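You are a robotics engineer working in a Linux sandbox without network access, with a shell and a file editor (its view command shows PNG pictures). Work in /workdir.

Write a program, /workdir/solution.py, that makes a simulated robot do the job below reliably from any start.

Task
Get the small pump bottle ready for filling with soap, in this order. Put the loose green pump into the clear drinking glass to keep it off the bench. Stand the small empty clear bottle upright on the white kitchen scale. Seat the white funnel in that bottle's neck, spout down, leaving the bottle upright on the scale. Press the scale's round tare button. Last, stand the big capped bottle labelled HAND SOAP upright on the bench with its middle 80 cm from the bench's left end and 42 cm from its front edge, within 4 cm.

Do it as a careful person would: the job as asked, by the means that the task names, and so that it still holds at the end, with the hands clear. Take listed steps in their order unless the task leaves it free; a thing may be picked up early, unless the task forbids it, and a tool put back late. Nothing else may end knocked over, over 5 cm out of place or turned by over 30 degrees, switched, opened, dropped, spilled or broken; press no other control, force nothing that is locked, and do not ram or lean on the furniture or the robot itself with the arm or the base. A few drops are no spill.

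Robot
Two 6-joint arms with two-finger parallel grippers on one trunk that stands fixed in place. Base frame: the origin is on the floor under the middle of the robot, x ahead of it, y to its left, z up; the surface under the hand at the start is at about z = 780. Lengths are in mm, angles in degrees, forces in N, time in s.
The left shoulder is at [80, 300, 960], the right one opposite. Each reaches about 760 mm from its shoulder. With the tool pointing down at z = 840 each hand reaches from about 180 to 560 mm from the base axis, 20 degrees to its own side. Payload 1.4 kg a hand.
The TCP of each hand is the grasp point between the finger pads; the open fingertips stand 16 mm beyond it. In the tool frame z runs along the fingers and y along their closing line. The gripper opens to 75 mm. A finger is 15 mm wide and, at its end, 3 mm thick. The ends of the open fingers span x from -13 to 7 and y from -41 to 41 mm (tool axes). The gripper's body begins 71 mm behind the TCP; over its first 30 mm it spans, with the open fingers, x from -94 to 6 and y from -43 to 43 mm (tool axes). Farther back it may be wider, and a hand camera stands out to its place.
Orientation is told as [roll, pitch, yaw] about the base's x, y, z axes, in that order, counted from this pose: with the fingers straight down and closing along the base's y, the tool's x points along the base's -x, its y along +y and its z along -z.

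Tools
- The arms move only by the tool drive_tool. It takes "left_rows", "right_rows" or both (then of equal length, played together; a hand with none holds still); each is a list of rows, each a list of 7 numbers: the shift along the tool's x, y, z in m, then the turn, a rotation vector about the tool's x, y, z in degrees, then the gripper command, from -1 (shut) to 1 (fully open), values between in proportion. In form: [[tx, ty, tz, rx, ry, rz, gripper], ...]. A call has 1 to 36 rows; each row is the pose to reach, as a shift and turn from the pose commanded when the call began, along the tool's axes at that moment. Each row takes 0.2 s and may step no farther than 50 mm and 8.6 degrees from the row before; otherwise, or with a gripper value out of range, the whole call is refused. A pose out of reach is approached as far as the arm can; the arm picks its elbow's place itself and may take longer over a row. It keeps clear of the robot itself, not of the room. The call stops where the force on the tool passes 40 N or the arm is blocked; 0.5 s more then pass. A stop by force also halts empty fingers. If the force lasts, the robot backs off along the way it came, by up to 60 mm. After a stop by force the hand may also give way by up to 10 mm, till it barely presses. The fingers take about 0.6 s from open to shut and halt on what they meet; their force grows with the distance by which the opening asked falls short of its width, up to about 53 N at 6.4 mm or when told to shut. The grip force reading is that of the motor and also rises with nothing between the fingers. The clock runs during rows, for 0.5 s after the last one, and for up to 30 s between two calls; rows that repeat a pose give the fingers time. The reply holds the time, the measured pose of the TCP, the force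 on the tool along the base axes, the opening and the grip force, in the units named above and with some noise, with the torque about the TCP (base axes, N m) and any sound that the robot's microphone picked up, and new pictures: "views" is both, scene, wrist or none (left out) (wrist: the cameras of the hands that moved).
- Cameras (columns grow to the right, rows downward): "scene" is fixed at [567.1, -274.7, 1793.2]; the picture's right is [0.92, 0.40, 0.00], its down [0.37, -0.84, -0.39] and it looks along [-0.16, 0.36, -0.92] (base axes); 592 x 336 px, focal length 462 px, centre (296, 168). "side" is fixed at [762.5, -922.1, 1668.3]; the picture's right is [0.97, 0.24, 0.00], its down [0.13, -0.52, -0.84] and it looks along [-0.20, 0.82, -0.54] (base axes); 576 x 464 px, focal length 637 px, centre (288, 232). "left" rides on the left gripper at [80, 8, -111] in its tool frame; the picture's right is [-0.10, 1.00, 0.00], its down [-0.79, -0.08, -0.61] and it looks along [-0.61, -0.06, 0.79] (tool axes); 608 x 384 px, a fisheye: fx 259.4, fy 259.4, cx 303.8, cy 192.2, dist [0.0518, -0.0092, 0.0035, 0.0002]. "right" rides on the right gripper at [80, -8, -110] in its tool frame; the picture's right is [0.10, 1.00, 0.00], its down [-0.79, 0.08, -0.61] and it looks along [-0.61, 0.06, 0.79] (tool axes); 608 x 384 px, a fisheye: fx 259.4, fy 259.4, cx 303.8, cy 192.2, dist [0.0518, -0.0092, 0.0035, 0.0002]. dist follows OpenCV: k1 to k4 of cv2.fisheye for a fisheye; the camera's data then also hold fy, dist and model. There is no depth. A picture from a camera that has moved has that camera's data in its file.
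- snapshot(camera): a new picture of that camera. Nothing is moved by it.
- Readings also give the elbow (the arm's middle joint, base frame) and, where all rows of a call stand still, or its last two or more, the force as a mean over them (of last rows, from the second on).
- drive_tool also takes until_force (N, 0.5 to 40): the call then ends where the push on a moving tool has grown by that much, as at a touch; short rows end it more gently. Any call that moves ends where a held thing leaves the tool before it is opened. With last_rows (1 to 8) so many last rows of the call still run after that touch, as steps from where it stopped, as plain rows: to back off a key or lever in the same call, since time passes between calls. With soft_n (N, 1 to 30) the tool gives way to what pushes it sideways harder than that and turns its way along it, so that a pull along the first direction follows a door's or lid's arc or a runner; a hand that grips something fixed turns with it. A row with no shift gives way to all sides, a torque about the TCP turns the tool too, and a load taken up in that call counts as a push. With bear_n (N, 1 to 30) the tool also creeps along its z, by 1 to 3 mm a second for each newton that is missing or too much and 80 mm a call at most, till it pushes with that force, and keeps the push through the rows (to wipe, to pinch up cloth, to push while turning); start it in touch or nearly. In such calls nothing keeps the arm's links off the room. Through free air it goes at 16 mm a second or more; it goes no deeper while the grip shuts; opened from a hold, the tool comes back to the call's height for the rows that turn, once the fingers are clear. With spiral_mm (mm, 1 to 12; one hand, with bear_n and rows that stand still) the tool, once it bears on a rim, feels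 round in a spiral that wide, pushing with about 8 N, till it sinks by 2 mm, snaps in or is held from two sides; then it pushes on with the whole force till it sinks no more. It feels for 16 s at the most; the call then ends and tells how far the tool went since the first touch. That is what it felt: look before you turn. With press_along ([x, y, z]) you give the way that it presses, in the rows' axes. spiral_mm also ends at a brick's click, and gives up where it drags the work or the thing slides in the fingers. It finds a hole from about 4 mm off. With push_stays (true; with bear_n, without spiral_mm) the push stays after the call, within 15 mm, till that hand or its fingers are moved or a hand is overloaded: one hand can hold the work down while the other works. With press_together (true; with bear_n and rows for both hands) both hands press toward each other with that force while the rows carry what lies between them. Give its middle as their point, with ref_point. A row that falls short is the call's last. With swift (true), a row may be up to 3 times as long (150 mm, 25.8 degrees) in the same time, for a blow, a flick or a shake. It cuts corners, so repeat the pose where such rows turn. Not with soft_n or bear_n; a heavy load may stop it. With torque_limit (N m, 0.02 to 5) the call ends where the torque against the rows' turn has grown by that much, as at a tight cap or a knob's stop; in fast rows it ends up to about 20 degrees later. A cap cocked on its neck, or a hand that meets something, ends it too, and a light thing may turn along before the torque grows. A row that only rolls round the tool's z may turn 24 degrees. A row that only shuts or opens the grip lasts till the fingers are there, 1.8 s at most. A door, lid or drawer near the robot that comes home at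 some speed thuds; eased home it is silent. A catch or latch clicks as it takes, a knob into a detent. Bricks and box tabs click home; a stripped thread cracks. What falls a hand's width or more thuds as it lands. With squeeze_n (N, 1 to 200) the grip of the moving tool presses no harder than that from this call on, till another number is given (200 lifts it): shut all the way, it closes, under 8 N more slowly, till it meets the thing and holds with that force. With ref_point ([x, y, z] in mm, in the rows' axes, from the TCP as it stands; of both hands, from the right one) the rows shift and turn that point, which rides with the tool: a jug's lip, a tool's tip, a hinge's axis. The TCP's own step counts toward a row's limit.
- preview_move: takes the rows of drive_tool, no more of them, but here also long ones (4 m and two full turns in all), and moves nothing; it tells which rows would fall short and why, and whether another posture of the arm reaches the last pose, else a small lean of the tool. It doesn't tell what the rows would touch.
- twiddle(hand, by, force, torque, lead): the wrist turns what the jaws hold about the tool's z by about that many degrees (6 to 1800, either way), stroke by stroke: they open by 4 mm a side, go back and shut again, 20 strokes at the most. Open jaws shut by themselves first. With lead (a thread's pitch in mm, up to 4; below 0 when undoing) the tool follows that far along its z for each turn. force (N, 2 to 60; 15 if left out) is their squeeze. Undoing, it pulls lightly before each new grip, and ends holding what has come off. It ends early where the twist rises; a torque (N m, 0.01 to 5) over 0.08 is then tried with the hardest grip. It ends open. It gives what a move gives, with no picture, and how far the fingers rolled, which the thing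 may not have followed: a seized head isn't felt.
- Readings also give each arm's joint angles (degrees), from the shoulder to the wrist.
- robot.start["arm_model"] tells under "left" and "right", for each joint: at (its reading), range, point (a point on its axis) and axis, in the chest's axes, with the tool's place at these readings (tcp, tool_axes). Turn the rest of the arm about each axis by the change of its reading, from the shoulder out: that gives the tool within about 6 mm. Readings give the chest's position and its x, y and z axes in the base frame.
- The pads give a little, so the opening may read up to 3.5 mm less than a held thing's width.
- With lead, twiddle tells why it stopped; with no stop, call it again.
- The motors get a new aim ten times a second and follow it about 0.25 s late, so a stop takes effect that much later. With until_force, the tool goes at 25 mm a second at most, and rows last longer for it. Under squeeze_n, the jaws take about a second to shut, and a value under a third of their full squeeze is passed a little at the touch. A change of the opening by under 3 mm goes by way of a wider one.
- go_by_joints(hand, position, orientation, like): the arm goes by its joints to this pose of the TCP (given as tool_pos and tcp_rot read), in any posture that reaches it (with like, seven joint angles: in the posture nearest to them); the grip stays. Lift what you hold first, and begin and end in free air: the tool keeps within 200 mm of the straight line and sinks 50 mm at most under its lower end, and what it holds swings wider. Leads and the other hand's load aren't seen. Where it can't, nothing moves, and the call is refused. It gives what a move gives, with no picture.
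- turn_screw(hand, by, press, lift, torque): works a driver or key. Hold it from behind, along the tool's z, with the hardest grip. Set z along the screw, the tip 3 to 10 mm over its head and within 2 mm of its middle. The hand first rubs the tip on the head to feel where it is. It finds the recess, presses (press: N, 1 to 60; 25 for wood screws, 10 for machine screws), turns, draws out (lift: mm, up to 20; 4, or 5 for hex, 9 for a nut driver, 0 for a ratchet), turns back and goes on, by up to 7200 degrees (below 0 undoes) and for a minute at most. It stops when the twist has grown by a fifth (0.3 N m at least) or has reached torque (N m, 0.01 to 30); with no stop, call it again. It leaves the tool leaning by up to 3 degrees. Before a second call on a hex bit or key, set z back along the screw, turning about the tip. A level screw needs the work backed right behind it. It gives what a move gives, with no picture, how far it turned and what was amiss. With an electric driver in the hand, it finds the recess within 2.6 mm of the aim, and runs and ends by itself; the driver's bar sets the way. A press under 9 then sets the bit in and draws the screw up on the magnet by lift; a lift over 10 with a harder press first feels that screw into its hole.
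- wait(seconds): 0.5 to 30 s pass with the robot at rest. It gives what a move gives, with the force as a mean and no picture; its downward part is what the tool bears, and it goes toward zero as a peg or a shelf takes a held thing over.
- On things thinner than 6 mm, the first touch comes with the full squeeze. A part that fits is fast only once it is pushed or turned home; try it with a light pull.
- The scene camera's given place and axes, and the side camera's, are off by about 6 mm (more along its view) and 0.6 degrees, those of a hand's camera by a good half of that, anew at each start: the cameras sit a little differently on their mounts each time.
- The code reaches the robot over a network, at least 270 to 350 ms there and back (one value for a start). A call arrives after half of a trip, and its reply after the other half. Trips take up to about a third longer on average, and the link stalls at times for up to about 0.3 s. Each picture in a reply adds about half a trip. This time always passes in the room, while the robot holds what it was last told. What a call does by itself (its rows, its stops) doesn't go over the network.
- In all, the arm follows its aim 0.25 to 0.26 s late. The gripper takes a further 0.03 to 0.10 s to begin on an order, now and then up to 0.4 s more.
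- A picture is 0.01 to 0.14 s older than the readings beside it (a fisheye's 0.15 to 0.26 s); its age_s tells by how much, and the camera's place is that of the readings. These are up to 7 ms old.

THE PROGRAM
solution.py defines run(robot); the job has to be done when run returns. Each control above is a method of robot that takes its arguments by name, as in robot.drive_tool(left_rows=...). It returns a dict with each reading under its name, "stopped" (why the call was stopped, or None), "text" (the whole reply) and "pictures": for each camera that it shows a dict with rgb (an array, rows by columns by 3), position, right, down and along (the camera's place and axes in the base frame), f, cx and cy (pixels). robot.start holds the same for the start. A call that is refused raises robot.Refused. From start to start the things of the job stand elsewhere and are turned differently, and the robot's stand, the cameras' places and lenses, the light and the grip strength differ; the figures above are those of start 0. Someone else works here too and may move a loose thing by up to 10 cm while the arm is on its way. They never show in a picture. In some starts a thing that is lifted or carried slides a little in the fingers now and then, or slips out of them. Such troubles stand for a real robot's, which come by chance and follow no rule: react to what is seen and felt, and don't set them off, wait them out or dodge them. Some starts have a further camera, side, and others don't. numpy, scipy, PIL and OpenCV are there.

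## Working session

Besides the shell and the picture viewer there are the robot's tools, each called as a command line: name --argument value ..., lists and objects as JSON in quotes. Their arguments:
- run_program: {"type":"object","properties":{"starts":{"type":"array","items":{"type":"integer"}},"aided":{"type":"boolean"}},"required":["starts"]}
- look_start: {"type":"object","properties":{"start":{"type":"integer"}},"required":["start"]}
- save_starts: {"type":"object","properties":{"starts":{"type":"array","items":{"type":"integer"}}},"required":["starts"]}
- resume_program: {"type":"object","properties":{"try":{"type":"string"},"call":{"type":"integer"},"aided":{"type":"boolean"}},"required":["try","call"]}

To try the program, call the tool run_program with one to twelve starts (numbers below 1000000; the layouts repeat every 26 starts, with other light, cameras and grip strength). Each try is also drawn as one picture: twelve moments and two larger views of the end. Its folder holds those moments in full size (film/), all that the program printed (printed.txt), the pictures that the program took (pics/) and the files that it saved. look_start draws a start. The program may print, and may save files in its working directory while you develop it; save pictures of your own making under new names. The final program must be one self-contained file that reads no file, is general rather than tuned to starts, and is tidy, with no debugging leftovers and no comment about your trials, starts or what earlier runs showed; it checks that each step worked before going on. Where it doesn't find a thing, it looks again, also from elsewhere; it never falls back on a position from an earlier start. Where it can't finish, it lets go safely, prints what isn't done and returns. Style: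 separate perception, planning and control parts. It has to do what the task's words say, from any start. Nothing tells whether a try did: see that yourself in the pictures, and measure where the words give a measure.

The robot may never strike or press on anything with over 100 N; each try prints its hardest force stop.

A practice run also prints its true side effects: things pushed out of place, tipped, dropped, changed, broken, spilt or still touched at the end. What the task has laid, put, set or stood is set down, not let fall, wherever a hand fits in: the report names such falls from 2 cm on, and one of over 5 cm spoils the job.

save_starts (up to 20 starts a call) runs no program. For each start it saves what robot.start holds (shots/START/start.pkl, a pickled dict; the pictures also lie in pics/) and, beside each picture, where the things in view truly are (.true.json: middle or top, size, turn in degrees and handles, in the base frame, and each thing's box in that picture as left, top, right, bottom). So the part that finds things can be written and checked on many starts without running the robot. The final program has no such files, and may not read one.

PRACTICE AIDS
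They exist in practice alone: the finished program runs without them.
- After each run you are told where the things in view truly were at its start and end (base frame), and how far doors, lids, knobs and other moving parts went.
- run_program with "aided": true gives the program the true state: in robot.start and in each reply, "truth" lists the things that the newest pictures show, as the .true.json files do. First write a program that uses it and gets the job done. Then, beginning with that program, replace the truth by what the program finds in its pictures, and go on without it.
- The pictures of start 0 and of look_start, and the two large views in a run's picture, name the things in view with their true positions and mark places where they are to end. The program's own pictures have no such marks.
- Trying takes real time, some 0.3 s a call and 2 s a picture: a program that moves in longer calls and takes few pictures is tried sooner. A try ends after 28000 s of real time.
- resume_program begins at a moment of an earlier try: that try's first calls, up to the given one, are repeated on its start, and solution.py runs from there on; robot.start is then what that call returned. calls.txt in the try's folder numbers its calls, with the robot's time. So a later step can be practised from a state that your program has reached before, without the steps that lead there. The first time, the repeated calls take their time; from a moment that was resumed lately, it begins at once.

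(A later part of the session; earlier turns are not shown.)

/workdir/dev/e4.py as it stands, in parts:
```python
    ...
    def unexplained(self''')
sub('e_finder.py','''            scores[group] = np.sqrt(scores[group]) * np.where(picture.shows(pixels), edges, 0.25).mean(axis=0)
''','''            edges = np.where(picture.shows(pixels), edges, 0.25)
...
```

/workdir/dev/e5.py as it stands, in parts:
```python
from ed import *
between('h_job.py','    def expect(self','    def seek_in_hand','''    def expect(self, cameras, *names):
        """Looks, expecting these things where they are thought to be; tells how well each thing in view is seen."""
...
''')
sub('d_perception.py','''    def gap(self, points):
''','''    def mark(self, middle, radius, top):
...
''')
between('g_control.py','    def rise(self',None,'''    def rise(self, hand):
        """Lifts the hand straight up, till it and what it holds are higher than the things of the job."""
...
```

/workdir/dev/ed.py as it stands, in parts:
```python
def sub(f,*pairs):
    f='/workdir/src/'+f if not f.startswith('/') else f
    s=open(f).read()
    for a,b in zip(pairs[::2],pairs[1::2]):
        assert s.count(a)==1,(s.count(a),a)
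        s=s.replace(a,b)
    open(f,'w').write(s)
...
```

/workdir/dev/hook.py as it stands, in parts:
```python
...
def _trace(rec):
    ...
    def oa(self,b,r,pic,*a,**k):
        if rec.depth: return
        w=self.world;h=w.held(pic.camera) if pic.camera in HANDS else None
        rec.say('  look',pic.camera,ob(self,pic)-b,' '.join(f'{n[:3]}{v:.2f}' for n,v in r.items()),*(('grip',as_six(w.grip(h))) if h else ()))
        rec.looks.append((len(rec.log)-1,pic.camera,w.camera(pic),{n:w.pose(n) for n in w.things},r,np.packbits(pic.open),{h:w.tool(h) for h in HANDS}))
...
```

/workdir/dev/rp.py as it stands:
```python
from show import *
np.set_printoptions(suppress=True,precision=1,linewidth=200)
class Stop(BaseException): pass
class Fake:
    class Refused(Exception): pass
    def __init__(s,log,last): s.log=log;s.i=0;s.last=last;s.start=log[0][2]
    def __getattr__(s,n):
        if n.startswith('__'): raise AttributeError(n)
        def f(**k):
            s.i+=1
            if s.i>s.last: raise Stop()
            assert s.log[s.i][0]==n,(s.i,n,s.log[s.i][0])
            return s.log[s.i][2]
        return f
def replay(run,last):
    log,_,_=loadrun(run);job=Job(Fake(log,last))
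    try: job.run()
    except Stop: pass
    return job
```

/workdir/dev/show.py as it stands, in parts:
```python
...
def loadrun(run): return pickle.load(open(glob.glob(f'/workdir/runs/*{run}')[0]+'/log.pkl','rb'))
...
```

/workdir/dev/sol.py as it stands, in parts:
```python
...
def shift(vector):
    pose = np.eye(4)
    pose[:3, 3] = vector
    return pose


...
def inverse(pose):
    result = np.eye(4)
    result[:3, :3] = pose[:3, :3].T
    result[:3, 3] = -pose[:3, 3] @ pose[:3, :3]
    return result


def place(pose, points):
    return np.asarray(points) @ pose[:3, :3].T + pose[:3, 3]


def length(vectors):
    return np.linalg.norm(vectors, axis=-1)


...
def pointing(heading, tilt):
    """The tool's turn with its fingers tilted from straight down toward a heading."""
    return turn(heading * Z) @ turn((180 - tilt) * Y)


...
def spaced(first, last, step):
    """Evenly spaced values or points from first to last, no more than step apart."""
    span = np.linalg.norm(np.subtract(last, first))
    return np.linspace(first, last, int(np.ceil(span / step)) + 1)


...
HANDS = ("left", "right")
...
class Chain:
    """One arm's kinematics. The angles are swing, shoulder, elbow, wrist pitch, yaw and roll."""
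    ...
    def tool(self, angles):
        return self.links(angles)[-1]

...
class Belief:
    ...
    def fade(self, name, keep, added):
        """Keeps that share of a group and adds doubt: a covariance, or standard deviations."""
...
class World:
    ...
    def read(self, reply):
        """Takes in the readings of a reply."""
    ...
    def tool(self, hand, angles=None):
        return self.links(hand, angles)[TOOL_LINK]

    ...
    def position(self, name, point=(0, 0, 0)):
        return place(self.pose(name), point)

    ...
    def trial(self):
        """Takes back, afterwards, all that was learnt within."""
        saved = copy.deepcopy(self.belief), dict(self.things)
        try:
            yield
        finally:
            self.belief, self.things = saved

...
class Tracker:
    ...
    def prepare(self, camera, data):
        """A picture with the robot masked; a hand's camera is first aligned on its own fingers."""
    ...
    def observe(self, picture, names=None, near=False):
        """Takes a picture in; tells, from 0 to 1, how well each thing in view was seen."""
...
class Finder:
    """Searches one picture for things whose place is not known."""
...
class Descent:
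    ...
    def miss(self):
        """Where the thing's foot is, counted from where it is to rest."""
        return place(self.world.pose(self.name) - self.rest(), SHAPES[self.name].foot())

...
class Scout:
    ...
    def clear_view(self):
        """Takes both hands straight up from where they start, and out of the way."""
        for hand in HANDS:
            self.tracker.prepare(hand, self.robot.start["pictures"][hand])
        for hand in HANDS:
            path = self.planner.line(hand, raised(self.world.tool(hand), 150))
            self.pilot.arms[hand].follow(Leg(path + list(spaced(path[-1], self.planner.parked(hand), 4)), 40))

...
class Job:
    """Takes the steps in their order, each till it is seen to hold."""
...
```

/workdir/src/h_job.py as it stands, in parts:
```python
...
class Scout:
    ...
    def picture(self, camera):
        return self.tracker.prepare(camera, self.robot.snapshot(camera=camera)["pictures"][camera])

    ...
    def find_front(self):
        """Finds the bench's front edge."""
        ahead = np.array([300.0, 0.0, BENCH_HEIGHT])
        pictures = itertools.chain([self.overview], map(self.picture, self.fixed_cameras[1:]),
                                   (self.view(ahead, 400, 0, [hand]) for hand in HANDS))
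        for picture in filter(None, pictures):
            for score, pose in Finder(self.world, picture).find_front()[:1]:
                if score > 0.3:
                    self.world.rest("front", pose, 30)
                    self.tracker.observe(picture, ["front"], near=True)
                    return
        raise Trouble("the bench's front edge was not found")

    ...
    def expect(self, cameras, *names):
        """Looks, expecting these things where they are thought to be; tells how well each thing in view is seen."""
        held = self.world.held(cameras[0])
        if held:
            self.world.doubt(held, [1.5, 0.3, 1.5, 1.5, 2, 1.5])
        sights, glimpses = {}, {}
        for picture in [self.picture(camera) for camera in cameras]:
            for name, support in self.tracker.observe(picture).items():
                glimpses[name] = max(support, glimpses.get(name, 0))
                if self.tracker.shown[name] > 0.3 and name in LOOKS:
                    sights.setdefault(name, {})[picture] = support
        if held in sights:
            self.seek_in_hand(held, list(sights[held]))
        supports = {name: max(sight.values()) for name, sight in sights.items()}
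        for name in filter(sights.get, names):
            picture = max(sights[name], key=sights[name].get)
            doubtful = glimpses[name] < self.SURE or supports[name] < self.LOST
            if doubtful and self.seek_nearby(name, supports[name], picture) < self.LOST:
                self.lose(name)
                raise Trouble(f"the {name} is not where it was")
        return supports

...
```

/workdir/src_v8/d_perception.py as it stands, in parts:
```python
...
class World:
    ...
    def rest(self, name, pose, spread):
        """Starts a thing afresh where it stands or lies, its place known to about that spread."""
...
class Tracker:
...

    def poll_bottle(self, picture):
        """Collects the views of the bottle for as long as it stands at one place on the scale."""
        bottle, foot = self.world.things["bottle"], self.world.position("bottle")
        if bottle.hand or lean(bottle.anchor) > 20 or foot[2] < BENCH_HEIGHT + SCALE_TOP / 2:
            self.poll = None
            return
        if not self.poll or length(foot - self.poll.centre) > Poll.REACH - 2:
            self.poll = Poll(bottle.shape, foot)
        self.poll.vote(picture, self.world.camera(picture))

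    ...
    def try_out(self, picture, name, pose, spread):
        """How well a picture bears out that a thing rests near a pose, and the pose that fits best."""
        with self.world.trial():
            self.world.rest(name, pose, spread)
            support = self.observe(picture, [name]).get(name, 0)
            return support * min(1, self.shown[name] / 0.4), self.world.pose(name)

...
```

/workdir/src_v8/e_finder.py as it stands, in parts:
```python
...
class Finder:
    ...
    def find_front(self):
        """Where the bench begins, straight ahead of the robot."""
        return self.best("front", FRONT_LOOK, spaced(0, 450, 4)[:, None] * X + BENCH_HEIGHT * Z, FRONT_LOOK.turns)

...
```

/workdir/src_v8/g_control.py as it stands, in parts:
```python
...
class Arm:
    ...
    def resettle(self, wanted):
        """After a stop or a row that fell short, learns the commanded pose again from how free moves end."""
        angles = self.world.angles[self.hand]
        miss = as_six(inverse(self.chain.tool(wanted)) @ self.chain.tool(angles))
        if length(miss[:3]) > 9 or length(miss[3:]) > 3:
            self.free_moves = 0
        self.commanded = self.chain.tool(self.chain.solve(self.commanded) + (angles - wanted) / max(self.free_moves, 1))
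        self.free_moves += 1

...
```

View /workdir/view/a.png

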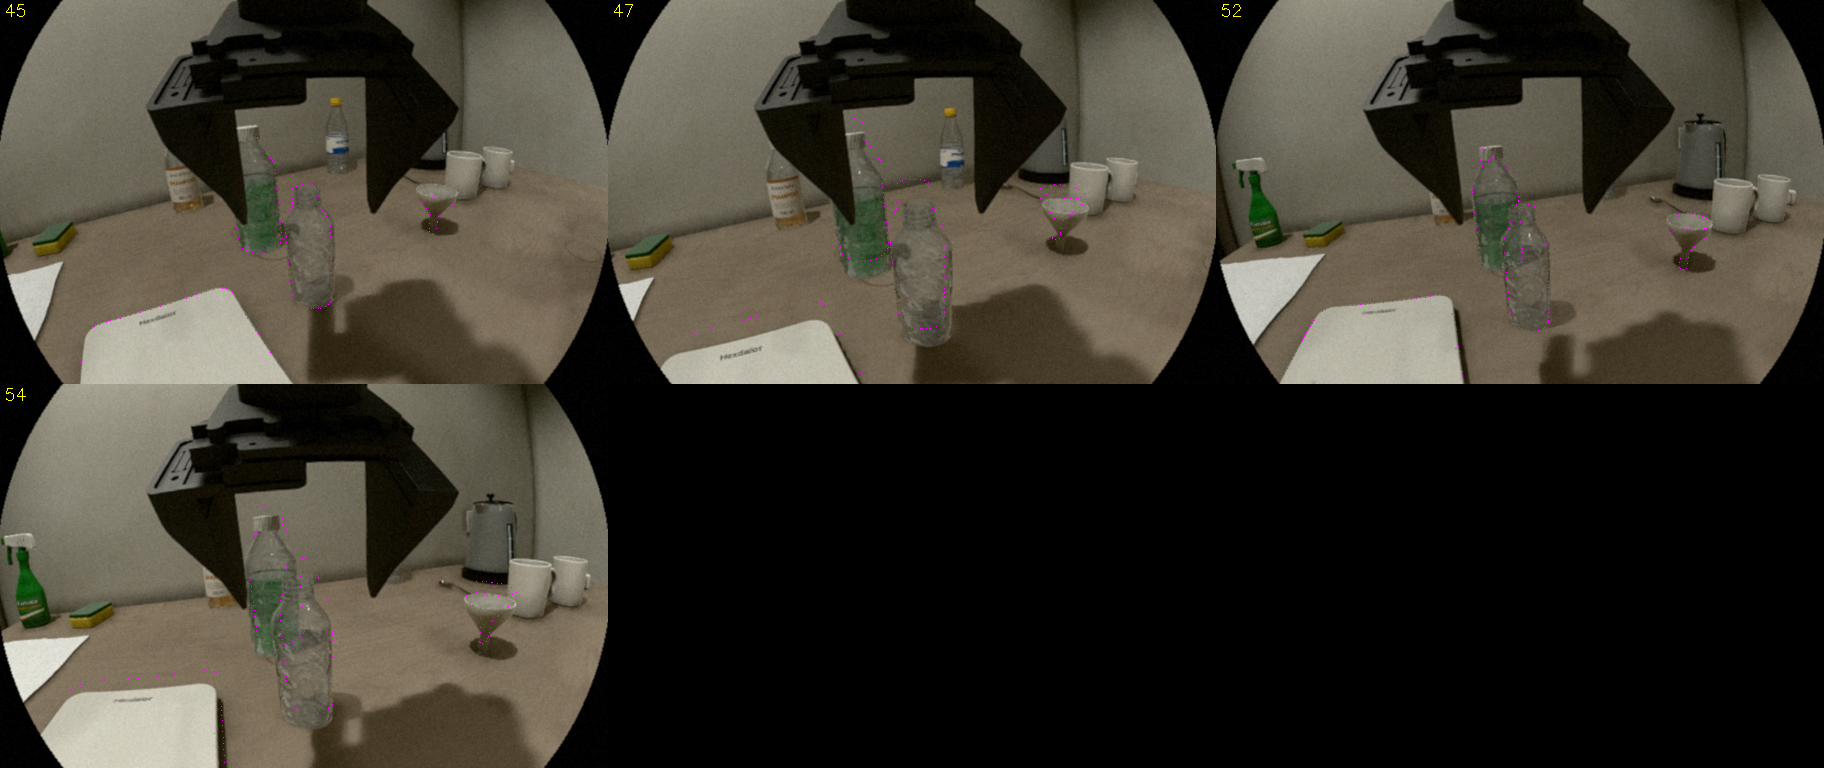

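```bash
cd /workdir/dev; export OMP_NUM_THREADS=1; cat show.py | head -40; cat > t72.py <<'E'
from show import *
np.set_printoptions(suppress=True,precision=1,linewidth=220)
import sys
log,looks,moves=loadrun(sys.argv[1])
hand=sys.argv[2]
k=0
ch=Chain(log[0][2],hand)
mv=[m for m in moves if m[0]==hand]
for m in mv[:int(sys.argv[3])]:
    h,b,want,cmd,got,load,held=m
    i=[j for j,(n,kk,r) in enumerate(log) if n=='drive_tool' and hand+'_rows' in kk and length(np.array(r[hand+'_tool_pos'])-ch.tool(got)[:3,3])<0.3]
    r=log[i[-1]][2] if i else None
    print(i,'want',want,'got-want',got-want,'cmd-want',cmd-want,'read',np.array(r[hand+'_joint angles']) if r else None, 'M',r and r[hand+'_moment'])
E
python t72.py 033_start107 left 26
```

```text
from dbg import *
import sys
def loadrun(run): return pickle.load(open(glob.glob(f'/workdir/runs/*{run}')[0]+'/log.pkl','rb'))
def draw(log,look,name=None,size=int(os.environ.get("SZ",360))):
    i,c,cam,P,sup,op,tools=look;pic=Picture(c,next(l[2]['pictures'][c] for l in log[i::-1] if c in l[2]['pictures']))
    if name: im=crop(pic,cam,P[name],SHAPES[name],size,1.5)
    else:
        im=pic.rgb.astype(np.uint8);pic.open=np.unpackbits(op)[:pic.open.size].reshape(pic.open.shape)
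        for n,p in P.items():
            if n not in SHAPES: continue
            rel=inverse(cam)@p;px,_=pic.trace(SHAPES[n].outline(inverse(rel)[:3,3]),rel);px=px[pic.shows(px)];px=px[np.unique(px//5,axis=0,return_index=True)[1]].round().astype(int);im[px[:,1],px[:,0]]=(255,0,255)
        if c in HANDS: im=im[::-1,::-1].copy()
    cv2.putText(im,str(i),(4,16),0,.55,(255,255,0),1);return im
if __name__=='__main__':
    ims=[];name=None
    for a in sys.argv[1:]:
        if '_' in a: log,looks,_=loadrun(a)
        elif a.isdigit(): ims.append(draw(log,min(looks[::-1],key=lambda l:abs(l[0]-int(a))),name))
        else: name=None if a=='all' else a
    save('a.png',mosaic(ims,min(len(ims),5 if max(i.shape[1] for i in ims)<400 else 3)))
[1] want [ 85. -35. 105.  70.   0.   0.] got-want [-0.2 -0.3  0.1  0.1 -0.4 -0.6] cmd-want [ 0.2 -0.4  0.3 -0.3  0.2 -0.1] read [-84.9 -35.2   0.  118.9  56.3  90.4   0.5] M [-0.11, 0.05, 0.02]
[7] want [-31.4 -22.8  87.7  85.1   0.    0. ] got-want [ 0.   0.2 -0.2  0.1  0.6  0.4] cmd-want [-0.2  0.3 -0.6  0.5  0.4  0.3] read [ 31.4 -22.5   0.  101.2  71.5  89.4  -0.4] M [0.01, 0.03, 0.09]
[9] want [ 46.5 -12.1  91.2  76.4  -2.2  -1.8] got-want [ 0.  -0.   0.1  0.1 -0.6 -0.3] cmd-want [ 0.2  0.4  0.3 -0.3 -0.3 -0.2] read [-46.6 -12.2   0.  105.1  62.6  92.9   2. ] M [-0.1, 0.06, -0.04]
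[11] want [ 85. -35. 105.  70.  -0.  -0.] got-want [ 0.1 -0.3 -0.1  0.3 -0.1  0.1] cmd-want [ 0.2 -0.4  0.3 -0.3  0.3  0.2] read [-85.1 -35.2   0.  118.7  56.5  90.1  -0.1] M [-0.05, 0.03, 0.11]
[28] want [-38.8 -34.9 104.8  75.8   1.6   2.9] got-want [-0.  -0.  -0.3  0.1  0.5  0.3] cmd-want [-0.2 -0.4  0.3 -0.3  0.2  0.2] read [ 38.9 -35.    0.  118.3  62.1  88.   -3.2] M [-0.01, 0.01, -0.02]
[41] want [ 85. -35. 105.  70.  -0.   0.] got-want [ 0.4 -0.4  1.1  0.4 -0.1 -0. ] cmd-want [ 0.2 -0.2  0.4 -0.3 -0.3 -0.2] read [-85.5 -35.4   0.  119.9  56.7  90.   -0.1] M [-0.05, 0.05, 0.05]
[44] want [-26.8  39.9  50.5  60.3  -0.5   0.4] got-want [-0.3 -2.   2.2 -1.4 -0.2  0.1] cmd-want [-0.2 -0.9  0.3 -0.3 -0.2  0.1] read [27.1 38.   0.  66.3 45.2 90.7 -0.5] M [-0.06, -0.13, -0.08]
[46] want [-27.7  47.6  41.   58.8  -1.1  -0.7] got-want [ 0.1 -0.   0.   0.7 -0.3 -0. ] cmd-want [-0.2  0.8 -0.6  0.3 -0.2 -0.2] read [27.7 47.6  0.  54.8 45.7 91.4  0.7] M [0.03, 0.06, -0.04]
[48] want [-27.5  50.4  17.   79.3  -1.3  -0.6] got-want [ 0.1  0.8 -2.5  1.6  0.1  0.1] cmd-want [-0.1 -0.7 -0.6  0.3  0.  -0.1] read [27.5 50.9  0.  28.8 66.8 91.2  0.6] M [0.06, 0.06, -0.01]
[49] want [ 85. -35. 105.  70.  -0.  -0.] got-want [-0.4 -0.3  0.   0.1 -0.4 -0.4] cmd-want [ 0.2 -0.4  0.3 -0.3  0.3  0.2] read [-84.7 -35.3   0.  118.8  56.3  90.4   0.3] M [-0.05, 0.04, 0.12]
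[51] want [-32.4  35.2  58.2  51.7 -13.6 -15.9] got-want [-0.1 -0.8  1.9 -0.3 -0.3 -0.2] cmd-want [-0.2  0.3  0.3 -0.3 -0.3 -0.2] read [ 32.6  34.4   0.   73.9  37.6 103.9  16.1] M [0.01, -0.03, 0.0]
[53] want [-31.6  43.8  51.8  49.6 -13.  -15.3] got-want [-0.1  0.1 -0.3  0.7 -0.1 -0.2] cmd-want [ 0.2  0.7 -0.6 -0.3  0.3  0.2] read [ 31.7  44.    0.   65.1  36.6 103.1  15.5] M [0.04, 0.06, 0.04]
[55] want [-31.5  45.2  28.2  72.3 -13.  -15.4] got-want [0.1 0.7 0.1 0.2 0.2 0.1] cmd-want [ 0.3  0.7 -0.6  0.5  0.4  0.3] read [ 31.5  45.9   0.   42.   58.8 102.8  15.4] M [-0.02, -0.03, 0.05]
[56] want [ 85. -35. 105.  70.  -0.  -0.] got-want [-0.3 -0.3 -0.1  0.2 -0.4 -0.2] cmd-want [ 0.2 -0.4  0.3 -0.3  0.3  0.2] read [-84.7 -35.3   0.  118.7  56.4  90.4   0.2] M [-0.04, -0.01, 0.1]
[58] want [-27.8  28.8  62.4  52.5  -0.9  -0.4] got-want [-0.   0.   0.3 -0.2  0.2  0.5] cmd-want [-0.2  0.7 -0.6 -0.3 -0.1  0.2] read [27.8 28.8  0.  76.4 38.5 90.7 -0.1] M [0.0, 0.1, -0.07]
[60] want [ 85. -35. 105.  70.  -0.  -0.] got-want [-0.1  0.1 -0.3  0.3 -0.5 -0.8] cmd-want [ 0.2 -0.4  0.3  0.5  0.3 -0.3] read [-84.9 -34.9   0.  118.5  56.5  90.6   0.8] M [0.06, 0.03, 0.11]
[61] want [-32.6  35.4  58.4  51.9 -13.6 -15.8] got-want [-0.2 -0.4  1.7 -0.3 -0.1 -0.1] cmd-want [-0.2  0.2  0.3 -0.3 -0.3 -0.2] read [ 32.9  35.    0.   73.9  37.8 103.7  16. ] M [-0.06, -0.06, -0.03]
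[63] want [-31.6  43.5  52.3  49.4 -12.9 -15. ] got-want [-0.1  0.3 -0.7  1.  -0.2 -0.1] cmd-want [ 0.2  0.7 -0.6 -0.3  0.3  0.2] read [ 31.7  43.8   0.   65.5  36.5 103.1  15.2] M [0.08, 0.07, 0.03]
[65] want [-31.6  45.3  28.2  72.4 -13.  -15. ] got-want [ 0.   0.4 -0.1 -0.  -0.   0.1] cmd-want [ 0.3  0.7 -0.6  0.5  0.4  0.3] read [ 31.5  45.6   0.   41.9  58.6 103.   15. ] M [-0.01, 0.0, 0.0]
[66] want [ 85. -35. 105.  70.   0.   0.] got-want [ 0.1 -0.1 -0.2  0.1  0.   0. ] cmd-want [ 0.2 -0.4  0.3 -0.3  0.3  0.2] read [-85.2 -35.1   0.  118.6  56.3  89.9  -0.1] M [-0.06, 0.04, 0.09]
[68] want [-17.3  37.2  58.6  51.2  26.3  30.7] got-want [-0.   0.1  1.6 -0.2  0.3  0.1] cmd-want [-0.2  0.6  0.3 -0.3  0.1  0. ] read [ 17.4  37.4   0.   73.9  37.2  63.4 -30.8] M [-0.02, 0.01, -0.01]
[70] want [-19.6  44.5  54.3  47.8  25.2  28.7] got-want [ 0.1  0.2 -2.4  0.9 -0.4  0. ] cmd-want [-0.2  0.7 -0.6 -0.3 -0.3 -0.2] read [ 19.6  44.7   0.   65.8  34.7  65.2 -28.6] M [-0.02, 0.04, -0.06]
[72] want [-21.6  51.8  48.3  46.3  23.9  26.9] got-want [ 0.2  0.5 -3.1  1.1 -0.4  0.3] cmd-want [-0.2  0.8 -0.6 -0.3 -0.3 -0.2] read [ 21.4  52.3   0.   58.9  33.6  66.6 -27.2] M [0.05, 0.02, -0.03]
[73] want [-21.7  50.7  50.3  44.   23.4  26.9] got-want [ 0.1  0.3 -2.7  1.  -0.1  0.2] cmd-want [-0.3 -0.9  0.3 -0.3  0.  -0.3] read [ 21.6  51.1   0.   61.3  31.2  66.7 -27.1] M [0.01, 0.03, -0.04]
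[74] want [-21.7  50.1  51.6  42.4  23.3  27. ] got-want [-0.  -0.  -2.   0.3 -0.1 -0.2] cmd-want [-0.3 -1.   0.3 -0.3  0.2 -0.4] read [ 21.8  50.    0.   63.5  29.   66.8 -26.7] M [0.03, 0.07, -0.07]
[75] want [-21.7  49.5  52.9  40.9  23.4  26.8] got-want [-0.  -0.1 -1.6 -0.  -0.1 -0.1] cmd-want [-0.2 -1.   0.3 -0.3  0.3 -0.2] read [ 21.7  49.4   0.   65.   27.2  66.8 -26.7] M [0.03, 0.03, -0.02]
```

```bash
cd /workdir/dev; export OMP_NUM_THREADS=1; cat > t73.py <<'E'
from show import *
np.set_printoptions(suppress=True,precision=1,linewidth=220)
import sys
log,looks,moves=loadrun(sys.argv[1])
hand=sys.argv[2]
for i in range(int(sys.argv[3]),int(sys.argv[4])):
    n,k,r=log[i]
    extra=[l for l in r['text'].split('\n') if not l.startswith(('left_','right_','chest','time_s','truth'))]
    print(i,n[:5],[a[:5] for a in k],len(k.get(hand+'_rows',[])),r['time_s'],np.array(r[hand+'_tool_pos']),np.array(r[hand+'_joint angles']),np.array(r[hand+'_wrist_force']),[e[:150] for e in extra if n!='snapshot'])
E
python t73.py 033_start107 left 38 72
```

```text
Traceback (most recent call last):
  File "/workdir/dev/t73.py", line 9, in <module>
    print(i,n[:5],[a[:5] for a in k],len(k.get(hand+'_rows',[])),r['time_s'],np.array(r[hand+'_tool_pos']),np.array(r[hand+'_joint angles']),np.array(r[hand+'_wrist_force']),[e[:150] for e in extra if n!='snapshot'])
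                                                                 ~^^^^^^^^^^
KeyError: 'time_s'
```

```bash
cd /workdir/dev; export OMP_NUM_THREADS=1; sed -i "s/^    extra=/    if n=='snapshot': print(i,'snap',k,r['text'][:0]);continue\n    extra=/" t73.py; python t73.py 033_start107 left 27 56
```

```text
27 snap {'camera': 'right'} 
28 drive ['left_'] 23 82.6 [ 217.8  168.5 1041.9] [ 38.9 -35.    0.  118.3  62.1  88.   -3.2] [0.6 0.  0. ] ["left joints allow a turn about the tool's z of: [130.0, -130.0]"]
29 snap {'camera': 'right'} 
30 snap {'camera': 'left'} 
31 drive ['right'] 0 87.0 [ 217.7  168.6 1041.7] [ 38.9 -35.    0.  118.3  62.1  88.1  -3.1] [ 1.7 -0.4  1.5] ["right joints allow a turn about the tool's z of: [120.0, -110.0]"]
32 snap {'camera': 'right'} 
33 snap {'camera': 'left'} 
34 drive ['right'] 0 92.4 [ 217.7  168.6 1041.5] [ 38.9 -35.    0.  118.3  62.1  88.1  -3.1] [ 1.2 -1.   2.1] ["right joints allow a turn about the tool's z of: [120.0, -110.0]"]
35 snap {'camera': 'right'} 
36 snap {'camera': 'left'} 
37 drive ['right', 'squee'] 0 95.3 [ 217.7  168.6 1041.4] [ 38.9 -35.    0.  118.4  62.1  88.1  -3.1] [1.3 0.2 0.9] ["right joints allow a turn about the tool's z of: [120.0, -110.0]"]
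38 snap {'camera': 'right'} 
39 drive ['right'] 0 99.1 [ 217.3  168.9 1041.3] [ 38.9 -35.    0.  118.4  62.1  88.1  -3.1] [0.6 0.2 1.8] ["right joints allow a turn about the tool's z of: [120.0, -110.0]"]
40 snap {'camera': 'right'} 
41 drive ['left_'] 21 104.9 [  77.4  520.9 1043.8] [-85.5 -35.4   0.  119.9  56.7  90.   -0.1] [ 2.1 -1.9 -2.2] ["left joints allow a turn about the tool's z of: [130.0, -130.0]"]
42 drive ['right'] 0 111.0 [  77.7  522.  1045.1] [-85.3 -35.4   0.  119.6  56.6  90.2   0. ] [ 0.  -1.  -1.9] ["right joints allow a turn about the tool's z of: [130.0, -130.0]"]
43 snap {'camera': 'scene'} 
44 drive ['left_'] 27 118.4 [522.7  65.7 936.2] [27.1 38.   0.  66.3 45.2 90.7 -0.5] [-9.3  5.4 -3.2] ["left joints allow a turn about the tool's z of: [120.0, -120.0]"]
45 snap {'camera': 'left'} 
46 drive ['left_'] 8 122.1 [554.5  44.6 916.9] [27.7 47.6  0.  54.8 45.7 91.4  0.7] [-5.4  3.7 -1.6] ["left joints allow a turn about the tool's z of: [120.0, -120.0]"]
47 snap {'camera': 'left'} 
48 drive ['left_'] 8 125.6 [ 550.3   48.4 1005.2] [27.5 50.9  0.  28.8 66.8 91.2  0.6] [ 9.8 -4.1  3.9] ["left joints allow a turn about the tool's z of: [120.0, -120.0]"]
49 drive ['left_'] 25 131.6 [  80.1  524.7 1050.7] [-84.7 -35.3   0.  118.8  56.3  90.4   0.3] [1.6 1.5 2. ] ["left joints allow a turn about the tool's z of: [130.0, -130.0]"]
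50 snap {'camera': 'scene'} 
51 drive ['left_'] 27 139.1 [512.5  44.1 936.7] [ 32.6  34.4   0.   73.9  37.6 103.9  16.1] [-8.   4.8 -2.9] ["left joints allow a turn about the tool's z of: [140.0, -100.0]"]
52 snap {'camera': 'left'} 
53 drive ['left_'] 8 142.7 [545.   31.3 905.4] [ 31.7  44.    0.   65.1  36.6 103.1  15.5] [-5.6  2.6 -0.7] ["left joints allow a turn about the tool's z of: [130.0, -100.0]"]
54 snap {'camera': 'left'} 
55 drive ['left_'] 8 146.3 [540.6  35.7 990.1] [ 31.5  45.9   0.   42.   58.8 102.8  15.4] [-2.2  0.4 -2.6] ["left joints allow a turn about the tool's z of: [130.0, -100.0]"]
```

```bash
cd /workdir/dev; export OMP_NUM_THREADS=1; cat > t74.py <<'E'
from show import *
np.set_printoptions(suppress=True,precision=1,linewidth=220)
import sys
def tp(r,h):
    p=shift(r[h+'_tool_pos']);p[:3,:3]=Rotation.from_euler('xyz',r[h+'_tcp_rot'],degrees=True).as_matrix();return p@pointing(0,0)
def cp(d):
    p=shift(d['position']);p[:3,:3]=Rotation.from_matrix(np.c_[d['right'],d['down'],d['along']]).as_matrix();return p
def drifts(log):
    st=log[0][2];mount={h:inverse(tp(st,h))@cp(st['pictures'][h]) for h in HANDS};last=st;out=[]
    for i,(n,k,r) in enumerate(log):
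        if n=='snapshot':
            h=k['camera']
            if h in HANDS:
                t=cp(r['pictures'][h])@inverse(mount[h]);out.append((i,h,(t-tp(last,h))[:3,3]))
        else: last=r
    return out
if __name__=='__main__':
  if len(sys.argv)==2:
    for i,h,d in drifts(loadrun(sys.argv[1])[0]):
        if length(d)>1: print(i,h,d)
  else:
    for pat in sys.argv[1:]:
      for f in sorted(glob.glob('/workdir/runs/%s*/log.pkl'%pat)):
        d=drifts(pickle.load(open(f,'rb'))[0]);big=[(i,h[0],round(float(length(x)),1)) for i,h,x in d if length(x)>2.5]
        if big: print(f.split('/')[3],len(big),big[:8])
E
python t74.py 033_start107; python t74.py 027 029 030 031 033
```

```text
10 left [-1.3 -0.9 -0.1]
22 right [ 1.1 -0.4  0.5]
24 right [ 1.2 -0.4  0.4]
52 left [-1.1 -0.1 -0.4]
64 left [-1.2  0.4 -0.1]
69 left [1.6 0.1 1.8]
93 left [ 0.5  1.  -0.1]
101 left [-0.8  0.8 -1.4]
107 left [-0.2  1.1  0.1]
141 left [2.4 0.  3.2]
166 left [-1.2  0.2 -0.4]
167 left [-1.3  0.3 -0.4]
169 left [-1.3  0.2 -0.3]
171 left [-1.4  0.2 -0.3]
173 left [-1.4  0.1 -0.3]
202 left [-1.5  0.5 -0.6]
204 left [-1.5  0.5 -0.7]
211 left [-1.5  0.5 -0.7]
214 left [-1.5  0.3 -0.9]
217 left [-1.3  0.3 -0.7]
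027_start33 10 [(30, 'l', 3.7), (33, 'l', 3.7), (36, 'l', 3.7), (92, 'l', 2.7), (95, 'l', 2.7), (98, 'l', 2.7), (106, 'l', 2.8), (110, 'l', 3.1)]
027_start47 1 [(10, 'l', 2.5)]
027_start48 2 [(30, 'l', 2.6), (33, 'l', 2.6)]
027_start49 21 [(32, 'l', 3.9), (34, 'l', 4.0), (37, 'l', 4.0), (40, 'l', 4.4), (43, 'l', 4.2), (45, 'l', 3.9), (73, 'l', 2.9), (75, 'l', 2.9)]
027_start50 2 [(36, 'l', 2.6), (39, 'l', 2.5)]
027_start52 8 [(34, 'l', 3.9), (36, 'l', 3.9), (39, 'l', 4.2), (42, 'l', 3.9), (45, 'l', 3.8), (47, 'l', 3.6), (190, 'l', 2.5), (192, 'l', 2.5)]
027_start53 10 [(30, 'l', 3.1), (33, 'l', 3.1), (36, 'l', 3.1), (84, 'l', 2.6), (88, 'l', 2.6), (91, 'l', 2.7), (94, 'l', 2.7), (97, 'l', 2.7)]
027_start54 5 [(26, 'l', 2.6), (28, 'l', 2.6), (31, 'l', 2.7), (34, 'l', 2.9), (39, 'l', 2.7)]
029_start57 1 [(30, 'l', 2.6)]
029_start58 2 [(30, 'l', 2.6), (36, 'l', 2.5)]
029_start59 2 [(31, 'l', 2.9), (37, 'l', 2.5)]
029_start61 3 [(30, 'l', 2.6), (33, 'l', 2.6), (36, 'l', 2.5)]
029_start62 7 [(30, 'l', 2.9), (33, 'l', 2.6), (87, 'l', 3.0), (91, 'l', 2.9), (95, 'l', 2.7), (98, 'l', 2.8), (101, 'l', 2.8)]
029_start63 3 [(31, 'l', 2.9), (34, 'l', 2.8), (37, 'l', 2.8)]
029_start65 8 [(30, 'l', 3.2), (33, 'l', 3.1), (36, 'l', 3.4), (54, 'l', 2.5), (87, 'l', 2.9), (90, 'l', 2.8), (93, 'l', 2.8), (96, 'l', 2.8)]
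029_start67 10 [(26, 'l', 3.0), (28, 'l', 2.9), (31, 'l', 3.1), (34, 'l', 2.7), (37, 'l', 2.8), (39, 'l', 2.7), (116, 'l', 2.5), (122, 'l', 2.5)]
030_start70 4 [(34, 'l', 2.9), (37, 'l', 2.7), (40, 'l', 3.0), (88, 'l', 2.5)]
030_start71 24 [(31, 'l', 2.7), (34, 'l', 2.6), (37, 'l', 2.9), (46, 'l', 2.8), (48, 'l', 2.9), (50, 'l', 2.9), (52, 'l', 3.0), (54, 'l', 3.2)]
030_start73 7 [(10, 'l', 2.7), (28, 'l', 3.5), (30, 'l', 3.5), (33, 'l', 3.1), (36, 'l', 3.2), (39, 'l', 3.5), (41, 'l', 3.5)]
030_start74 3 [(30, 'l', 3.5), (33, 'l', 3.4), (36, 'l', 3.5)]
030_start76 2 [(30, 'l', 2.5), (36, 'l', 2.7)]
030_start77 8 [(10, 'l', 2.7), (18, 'l', 2.6), (44, 'l', 2.9), (46, 'l', 2.9), (49, 'l', 3.0), (52, 'l', 3.0), (55, 'l', 3.1), (57, 'l', 3.2)]
030_start78 13 [(22, 'l', 2.6), (26, 'l', 3.2), (28, 'l', 3.4), (31, 'l', 3.3), (34, 'l', 3.2), (37, 'l', 3.5), (39, 'l', 3.1), (112, 'l', 2.5)]
030_start80 13 [(29, 'l', 3.2), (31, 'l', 3.2), (34, 'l', 3.0), (37, 'l', 3.2), (40, 'l', 3.0), (42, 'l', 3.2), (70, 'l', 2.6), (83, 'l', 2.6)]
031_start77 23 [(10, 'l', 2.7), (27, 'l', 3.1), (29, 'l', 3.2), (32, 'l', 3.4), (35, 'l', 3.3), (38, 'l', 3.0), (40, 'l', 3.0), (57, 'l', 2.7)]
031_start81 1 [(30, 'l', 2.6)]
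031_start82 1 [(12, 'l', 2.8)]
031_start85 1 [(64, 'l', 2.9)]
031_start86 3 [(33, 'l', 2.5), (88, 'l', 2.6), (90, 'l', 2.6)]
031_start87 3 [(30, 'l', 2.6), (33, 'l', 2.8), (36, 'l', 2.7)]
031_start88 11 [(8, 'l', 2.5), (31, 'l', 3.2), (34, 'l', 3.2), (37, 'l', 3.2), (85, 'l', 3.5), (87, 'l', 3.3), (91, 'l', 3.4), (94, 'l', 3.3)]
033_start103 4 [(10, 'l', 2.6), (16, 'l', 2.8), (109, 'l', 2.5), (129, 'l', 2.6)]
033_start104 15 [(29, 'l', 3.1), (31, 'l', 3.1), (34, 'l', 2.8), (37, 'l', 3.1), (40, 'l', 3.2), (42, 'l', 3.1), (94, 'l', 3.1), (96, 'l', 3.2)]
033_start105 6 [(8, 'l', 2.6), (30, 'l', 3.2), (33, 'l', 3.1), (36, 'l', 3.2), (108, 'l', 3.4), (112, 'l', 3.4)]
033_start107 1 [(141, 'l', 4.0)]
033_start111 4 [(31, 'l', 2.7), (34, 'l', 2.8), (37, 'l', 2.8), (88, 'l', 2.6)]
033_start113 1 [(12, 'l', 2.6)]
```

```bash
cd /workdir/dev; export OMP_NUM_THREADS=1; cat > t75.py <<'E'
from rp import *
run=sys.argv[1];hand=sys.argv[2];base=int(sys.argv[3])
job=replay(run,base);w=job.world;tr=job.scout.tracker
log,looks,moves=loadrun(run)
last=None
for i,(n,k,r) in enumerate(log[:int(sys.argv[4])]):
    if n!='snapshot': last=r;continue
    if k['camera']!=hand: continue
    with w.trial():
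        w.read(last)
        w.belief.fade((hand,'play'),0,[.5,1.5,1.5,1.5,.5,.5])
        pic=tr.prepare(hand,r['pictures'][hand]);b=w.tool(hand)
        s=tr.observe(pic,[n for n in w.things if n!='pump'])
        print(i,w.angles[hand].round(),'play',w.belief[hand,'play'],'shift',(w.tool(hand)-b)[:3,3],'F',last[hand+'_wrist_force'],' '.join(f'{n[:3]}{v:.2f}' for n,v in s.items()))
E
python t75.py 033_start107 left 43 145 | sed 's/  */ /g'
```

```text
8 [-31. -23. 87. 85. 1. 0.] play [ 0.1 0.1 -0.2 0.1 0.1 0.1] shift [0.4 0.2 0.3] F [-1.3, 1.0, -2.3] fro0.96 sca0.80 soa0.65 fun0.60 gla0.86 bot0.54
10 [ 47. -12. 91. 76. -3. -2.] play [-0.1 -0. -0. -0.1 0. 0. ] shift [0.8 0. 0.3] F [1.8, 0.3, 2.5] sca0.96 end0.84
30 [-39. -35. 104. 76. 2. 3.] play [-0. -0.1 0.1 -0. 0. -0. ] shift [-0.3 0.1 -0.4] F [0.6, 0.0, 0.0] fro0.91 sca0.78 soa0.54 fun0.66 gla0.89 bot0.47
33 [-39. -35. 104. 76. 2. 3.] play [-0.1 0.1 0. -0. -0.1 -0.1] shift [-0. -0.3 -0.4] F [1.7, -0.4, 1.5] fro0.88 sca0.78 soa0.54 gla0.87 bot0.37
36 [-39. -35. 105. 76. 2. 3.] play [-0.1 0.1 -0. -0. -0.1 -0.1] shift [ 0. -0.4 -0.3] F [1.2, -1.0, 2.1] fro0.90 sca0.77 soa0.57 gla0.89 bot0.47
45 [-27. 38. 53. 59. -1. 1.] play [0. 0.2 2.5 0.2 0.1 0.3] shift [ -8.5 11.3 -21.5] F [-9.3, 5.4, -3.2] sca0.96 soa0.59 fun0.71 bot0.50
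47 [-28. 48. 41. 60. -1. -1.] play [ 0.1 -0.2 1.6 -0.9 0.2 0.3] shift [ 0.2 9.7 -10.5] F [-5.4, 3.7, -1.6] sca0.96 soa0.57 fun0.77 bot0.48
52 [-33. 34. 60. 51. -14. -16.] play [ 0.1 -0.2 2.5 -0.7 0. 0.3] shift [ -5.8 10.1 -15.9] F [-8.0, 4.8, -2.9] sca0.95 soa0.57 fun0.78 bot0.32
54 [-32. 44. 51. 50. -13. -16.] play [-0. -0.4 1.7 -1.1 0.3 0.4] shift [-2.1 8. -9.7] F [-5.6, 2.6, -0.7] sca0.93 soa0.58 fun0.77 bot0.42
59 [-28. 29. 63. 52. -1. 0.] play [ 0.1 -0.2 1.3 -0.6 0.1 0.2] shift [-0.4 7.2 -7.1] F [-4.4, 2.5, -1.7] sca0.96 soa0.61 fun0.75 bot0.44
62 [-33. 35. 60. 52. -14. -16.] play [ 0.1 -0.3 2.7 -0.8 -0. 0.3] shift [ -6.3 10.4 -16.4] F [-8.1, 5.6, -4.0] sca0.95 soa0.58 fun0.76 bot0.32
64 [-32. 44. 52. 50. -13. -15.] play [-0. -0.2 1.4 -0.7 0.2 0.3] shift [-2.4 6.7 -9.2] F [-5.3, 2.6, -0.4] sca0.94 soa0.58 fun0.79 bot0.32
69 [-17. 37. 60. 51. 27. 31.] play [ 0.1 -0.1 1.4 -0.1 -0.2 0.4] shift [ -3.4 10.2 -10. ] F [-6.2, 1.1, -2.1] fro0.87 sca0.96 soa0.66 fun0.66 gla0.91 bot0.48
71 [-20. 45. 52. 49. 25. 29.] play [ 0.1 0.1 0.8 -0. -0. 0.4] shift [-0.3 9.5 -8.8] F [-7.0, 3.3, -0.6] fro0.90 sca0.94 soa0.65 fun0.68 bot0.61
77 [-22. 49. 52. 40. 23. 27.] play [ 0. 0.2 0.7 0. -0. 0.5] shift [-0.6 9.7 -9.7] F [6.3, -1.8, 0.3] fro0.88 soa0.69 fun0.66 bot0.59
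83 [-23. 56. 45. 40. 22. 25.] play [ 0. 0. 1.2 -0.1 -0.1 0.5] shift [ -2.4 10.5 -10.3] F [5.3, -2.8, -0.8] fro0.83 soa0.66 fun0.68 bot0.62
93 [-17. 37. 61. 51. 26. 32.] play [ 0.1 -0.2 1.3 -0.3 -0.1 0.4] shift [-2.7 8.5 -7.3] F [-4.6, 1.4, -1.0] fro0.86 sca0.96 soa0.67 fun0.66 gla0.80 bot0.49
95 [-19. 45. 52. 49. 25. 29.] play [ 0.1 0.2 0.7 -0. 0. 0.4] shift [-0.1 9.5 -9.1] F [0.4, 1.4, 0.9] fro0.92 sca0.95 soa0.60 fun0.73 bot0.62
101 [-22. 50. 51. 41. 23. 27.] play [ 0.1 0.1 0.9 -0.1 -0. 0.4] shift [-0.9 9.9 -9.6] F [11.1, -4.1, 0.7] fro0.89 soa0.67 fun0.69 bot0.60
107 [-23. 56. 45. 40. 22. 26.] play [ 0.1 0. 1.1 -0. -0.1 0.4] shift [ -1.6 11.3 -10.2] F [-3.1, 2.4, -0.6] fro0.89 soa0.68 fun0.72 bot0.62
117 [-17. 37. 61. 52. 26. 32.] play [ 0.1 -0.2 1.3 -0.4 -0.2 0.3] shift [-2.1 9.2 -7. ] F [-8.6, 1.8, -1.9] fro0.86 sca0.96 soa0.70 fun0.65 gla0.84 bot0.46
119 [-20. 45. 52. 49. 25. 29.] play [ 0.1 0.1 0.8 -0.1 -0. 0.4] shift [-0.5 9.8 -8.7] F [-5.3, 2.6, -1.1] fro0.90 sca0.94 soa0.64 fun0.65 bot0.63
125 [-22. 50. 51. 42. 23. 27.] play [ 0.1 0.1 1. -0.2 -0.1 0.3] shift [-1.2 10.5 -9.8] F [5.3, -1.2, -0.2] fro0.87 sca0.95 soa0.68 fun0.68 bot0.61
131 [-23. 57. 43. 42. 22. 25.] play [ 0. 0. 1.3 -0.3 -0.1 0.4] shift [ -2. 10.8 -10.8] F [2.8, -1.1, 0.3] fro0.86 sca0.95 soa0.66 fun0.65 bot0.61
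141 [-17. 37. 60. 51. 26. 31.] play [ 0.1 -0.1 1.7 -0.2 -0.2 0.4] shift [ -4.1 10. -11.1] F [-9.7, 3.0, -2.5] fro0.87 sca0.96 soa0.66 fun0.68 gla0.88 bot0.52
143 [-20. 45. 53. 49. 25. 29.] play [ 0.1 0.2 0.8 -0.1 0. 0.4] shift [-0.3 9.5 -9. ] F [-4.3, 1.1, -0.5] fro0.90 sca0.95 soa0.66 fun0.67 bot0.61
```

```bash
cd /workdir/dev; export OMP_NUM_THREADS=1; cat > t76.py <<'E'
from show import *
np.set_printoptions(suppress=True,precision=1,linewidth=220)
import sys
N=0
for pat in sys.argv[1:]:
  for f in sorted(glob.glob('/workdir/runs/%s*/log.pkl'%pat)):
    try: log,looks,moves=pickle.load(open(f,'rb'))
    except Exception: continue
    N+=1
    ch={h:Chain(log[0][2],h) for h in HANDS};big=[]
    for j,(h,b,want,cmd,got,load,held) in enumerate(moves):
        e=length((ch[h].tool(got)-ch[h].tool(want))[:3,3]);d=length((ch[h].tool(b)-ch[h].tool(want))[:3,3])
        if e>6.5 and d>60 and held!='soap': big.append(f'{j}{h[0]}:{e:.0f}{(held or "")[:1]}')
    bad=[l[0] for l in looks if l[1] in HANDS and len(l[4])>1 and np.median(list(l[4].values()))<.4]
    if big or bad: print(f.split('/')[3],' '.join(big[:10]),'| bad',bad)
print(N)
E
python t76.py 021 022 023 024 025 026 027 029 030 031 033
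```

```text
021_start25 13l:63 14l:8 71l:43 | bad []
022_start23 33r:87 | bad []
024_start23 23l:7b | bad []
025_start23 42l:8 | bad []
025_start38 31r:7f | bad []
025_start40 4l:37 | bad []
025_start41 4l:34 44l:9 | bad []
025_start46 28r:7 | bad []
025_start47 17l:10p 21l:11 23l:8 24l:8 25l:10 28l:7 49l:8 50l:7 53l:7 70l:7 | bad []
026_start41 4l:34 44l:9 82l:7 99l:8 | bad []
027_start52 4l:41 | bad [47]
027_start55 27l:11b 29l:9 30l:8 48l:8 | bad []
029_start66 4l:43 39l:7 | bad []
029_start68 7r:8 | bad []
030_start74 7r:8 | bad []
033_start104  | bad [73]
033_start107 17l:8 19l:7 23l:8 25l:7 29l:9 33l:12 51l:11 52l:14 70l:11 71l:9 | bad [47, 54, 64]
88
```

```bash
cd /workdir/dev; export OMP_NUM_THREADS=1; python - <<'E'
from ed import *
sub('g_control.py','if length(miss[:3]) > 9 or length(miss[3:]) > 3:','if length(miss[:3]) > 17 or length(miss[3:]) > 5:')
sub('d_perception.py','''    def poll_bottle(self, picture):''','''    def keep_up(self, picture):
        """Like observe; but if most things are off at once, tries whether the arm has given way instead."""
        world, before = self.world, copy.deepcopy(self.world.belief)
        support = self.observe(picture)
        if picture.camera in HANDS and support and np.median(list(support.values())) < self.SEEN + 0.05:
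            first, world.belief = world.belief, before
            world.belief.fade((picture.camera, "zero"), 1, [0.3, 1, 1.5, 1, 0.3, 0.3])
            again = self.observe(picture)
            if sum(value > support.get(name, 1) + 0.2 for name, value in again.items()) > 1:
                return again
            world.belief = first
        return support

    def poll_bottle(self, picture):''')
sub('h_job.py','for name, support in self.tracker.observe(picture).items():','for name, support in self.tracker.keep_up(picture).items():',
'''            for score, pose in Finder(self.world, picture).find_front()[:1]:
                if score > 0.3:
                    self.world.rest("front", pose, 30)
                    self.tracker.observe(picture, ["front"], near=True)
                    return
''','''            trials = [(*self.tracker.try_out(picture, "front", pose, 8), score)
                      for score, pose in Finder(self.world, picture).find_front()]
            for support, pose, _ in sorted(trials, key=lambda trial: -trial[0] * trial[2])[:1]:
                if support > 0.5:
                    self.world.rest("front", pose, 30)
                    self.tracker.observe(picture, ["front"], near=True)
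                    return
''')
E
python build.py; cat > t77.py <<'E'
from rp import *
job=replay('033_start107',46);log=loadrun('033_start107')[0]
w=job.world;tr=job.scout.tracker
pic=tr.prepare('left',log[47][2]['pictures']['left']);b=w.tool('left')
print(tr.keep_up(pic),(w.tool('left')-b)[:3,3])
E
python t77.py; python show.py all 033_start103 3 18
```

```text
{'scale': 0.9662256067789393, 'soap': 0.607496757196451, 'funnel': 0.7771107905808139, 'bottle': 0.5109947040521932} [ 6.9 -2.5 12.4]
```

View /workdir/view/a.png

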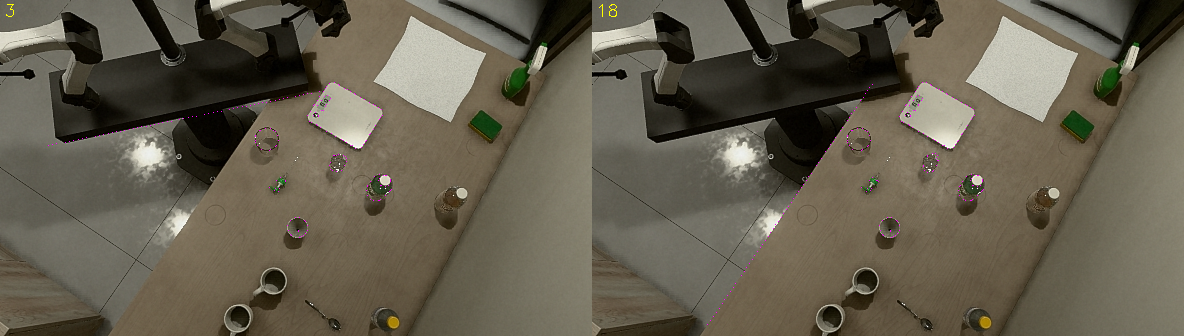

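```bash
cd /workdir/dev; export OMP_NUM_THREADS=1; python - <<'E'
from ed import *
sub('e_finder.py','spaced(0, 450, 4)','spaced(0, 700, 4)')
E
python build.py; cat > t78.py <<'E'
from rp import *
import time
for pat in sys.argv[1:]:
  for f in sorted(glob.glob('/workdir/runs/%s*/log.pkl'%pat)):
    log=pickle.load(open(f,'rb'))[0]
    bt=[t for t in log[0][2].get('truth',[]) if t['name'].startswith('bench')]
    if not bt or log[3][0]!='snapshot': continue
    job=Job(Fake(log,3));sc=job.scout;sc.clear_view();w=job.world
    sc.overview=sc.picture('scene');t=time.process_time()
    c=Finder(w,sc.overview).find_front()
    try: sc.find_front()
    except Stop: print(f,'needs more');continue
    p=place(inverse(w.pose('front')),bt[0].get('centre') or bt[0].get('top'))
    print(f.split('/')[3][4:],'%.0f'%p[0],'%.2f/%.2f'%(c[0][0],c[1][0]),'x%.0f'%w.position('front')[0],end=' | ',flush=True)
print(time.process_time()-t)
E
(python t78.py 027 029 > /tmp/a.txt &  python t78.py 030 033 > /tmp/b.txt; wait); cat /tmp/a.txt /tmp/b.txt
```

```text
start33 504 0.87/0.25 x276 | start42 514 0.70/0.35 x316 | start47 510 0.57/0.34 x384 | start48 508 0.68/0.27 x222 | start49 513 0.66/0.36 x268 | start50 507 0.76/0.36 x273 | start51 504 0.43/0.34 x152 | start52 508 0.49/0.30 x222 | start53 506 0.85/0.42 x326 | start54 511 0.62/0.22 x219 | start55 528 0.56/0.25 x253 | start56 511 0.40/0.20 x217 | start57 520 0.77/0.27 x161 | start58 503 0.48/0.25 x277 | start59 513 0.76/0.33 x267 | start60 505 0.78/0.23 x324 | start61 509 0.80/0.25 x221 | start62 504 0.59/0.42 x389 | start63 510 0.61/0.23 x269 | start64 509 0.53/0.21 x320 | start65 514 0.47/0.20 x264 | start66 518 0.82/0.40 x212 | /workdir/runs/029_start67/log.pkl needs more
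start68 524 0.59/0.30 x309 | 0.9513074949999982
start69 517 0.44/0.24 x263 | start70 524 0.65/0.34 x206 | start71 517 0.54/0.26 x263 | start72 516 0.47/0.24 x314 | start73 513 0.47/0.40 x380 | start74 496 0.80/0.30 x234 | start75 512 0.57/0.30 x267 | start76 501 0.49/0.25 x281 | start77 502 0.52/0.30 x466 | start78 529 0.68/0.26 x201 | start79 508 0.52/0.23 x320 | start80 509 0.51/0.24 x221 | start102 512 0.68/0.29 x268 | start103 491 0.71/0.38 x485 | start104 510 0.63/0.26 x220 | start105 508 0.67/0.27 x324 | start106 500 0.61/0.24 x230 | start107 513 0.79/0.23 x267 | start108 499 0.59/0.23 x234 | start109 513 0.76/0.27 x167 | start110 511 0.47/0.28 x269 | start111 513 0.49/0.25 x267 | start112 497 0.47/0.19 x332 | start113 510 0.67/0.25 x220 | 1.0260718130000015
```

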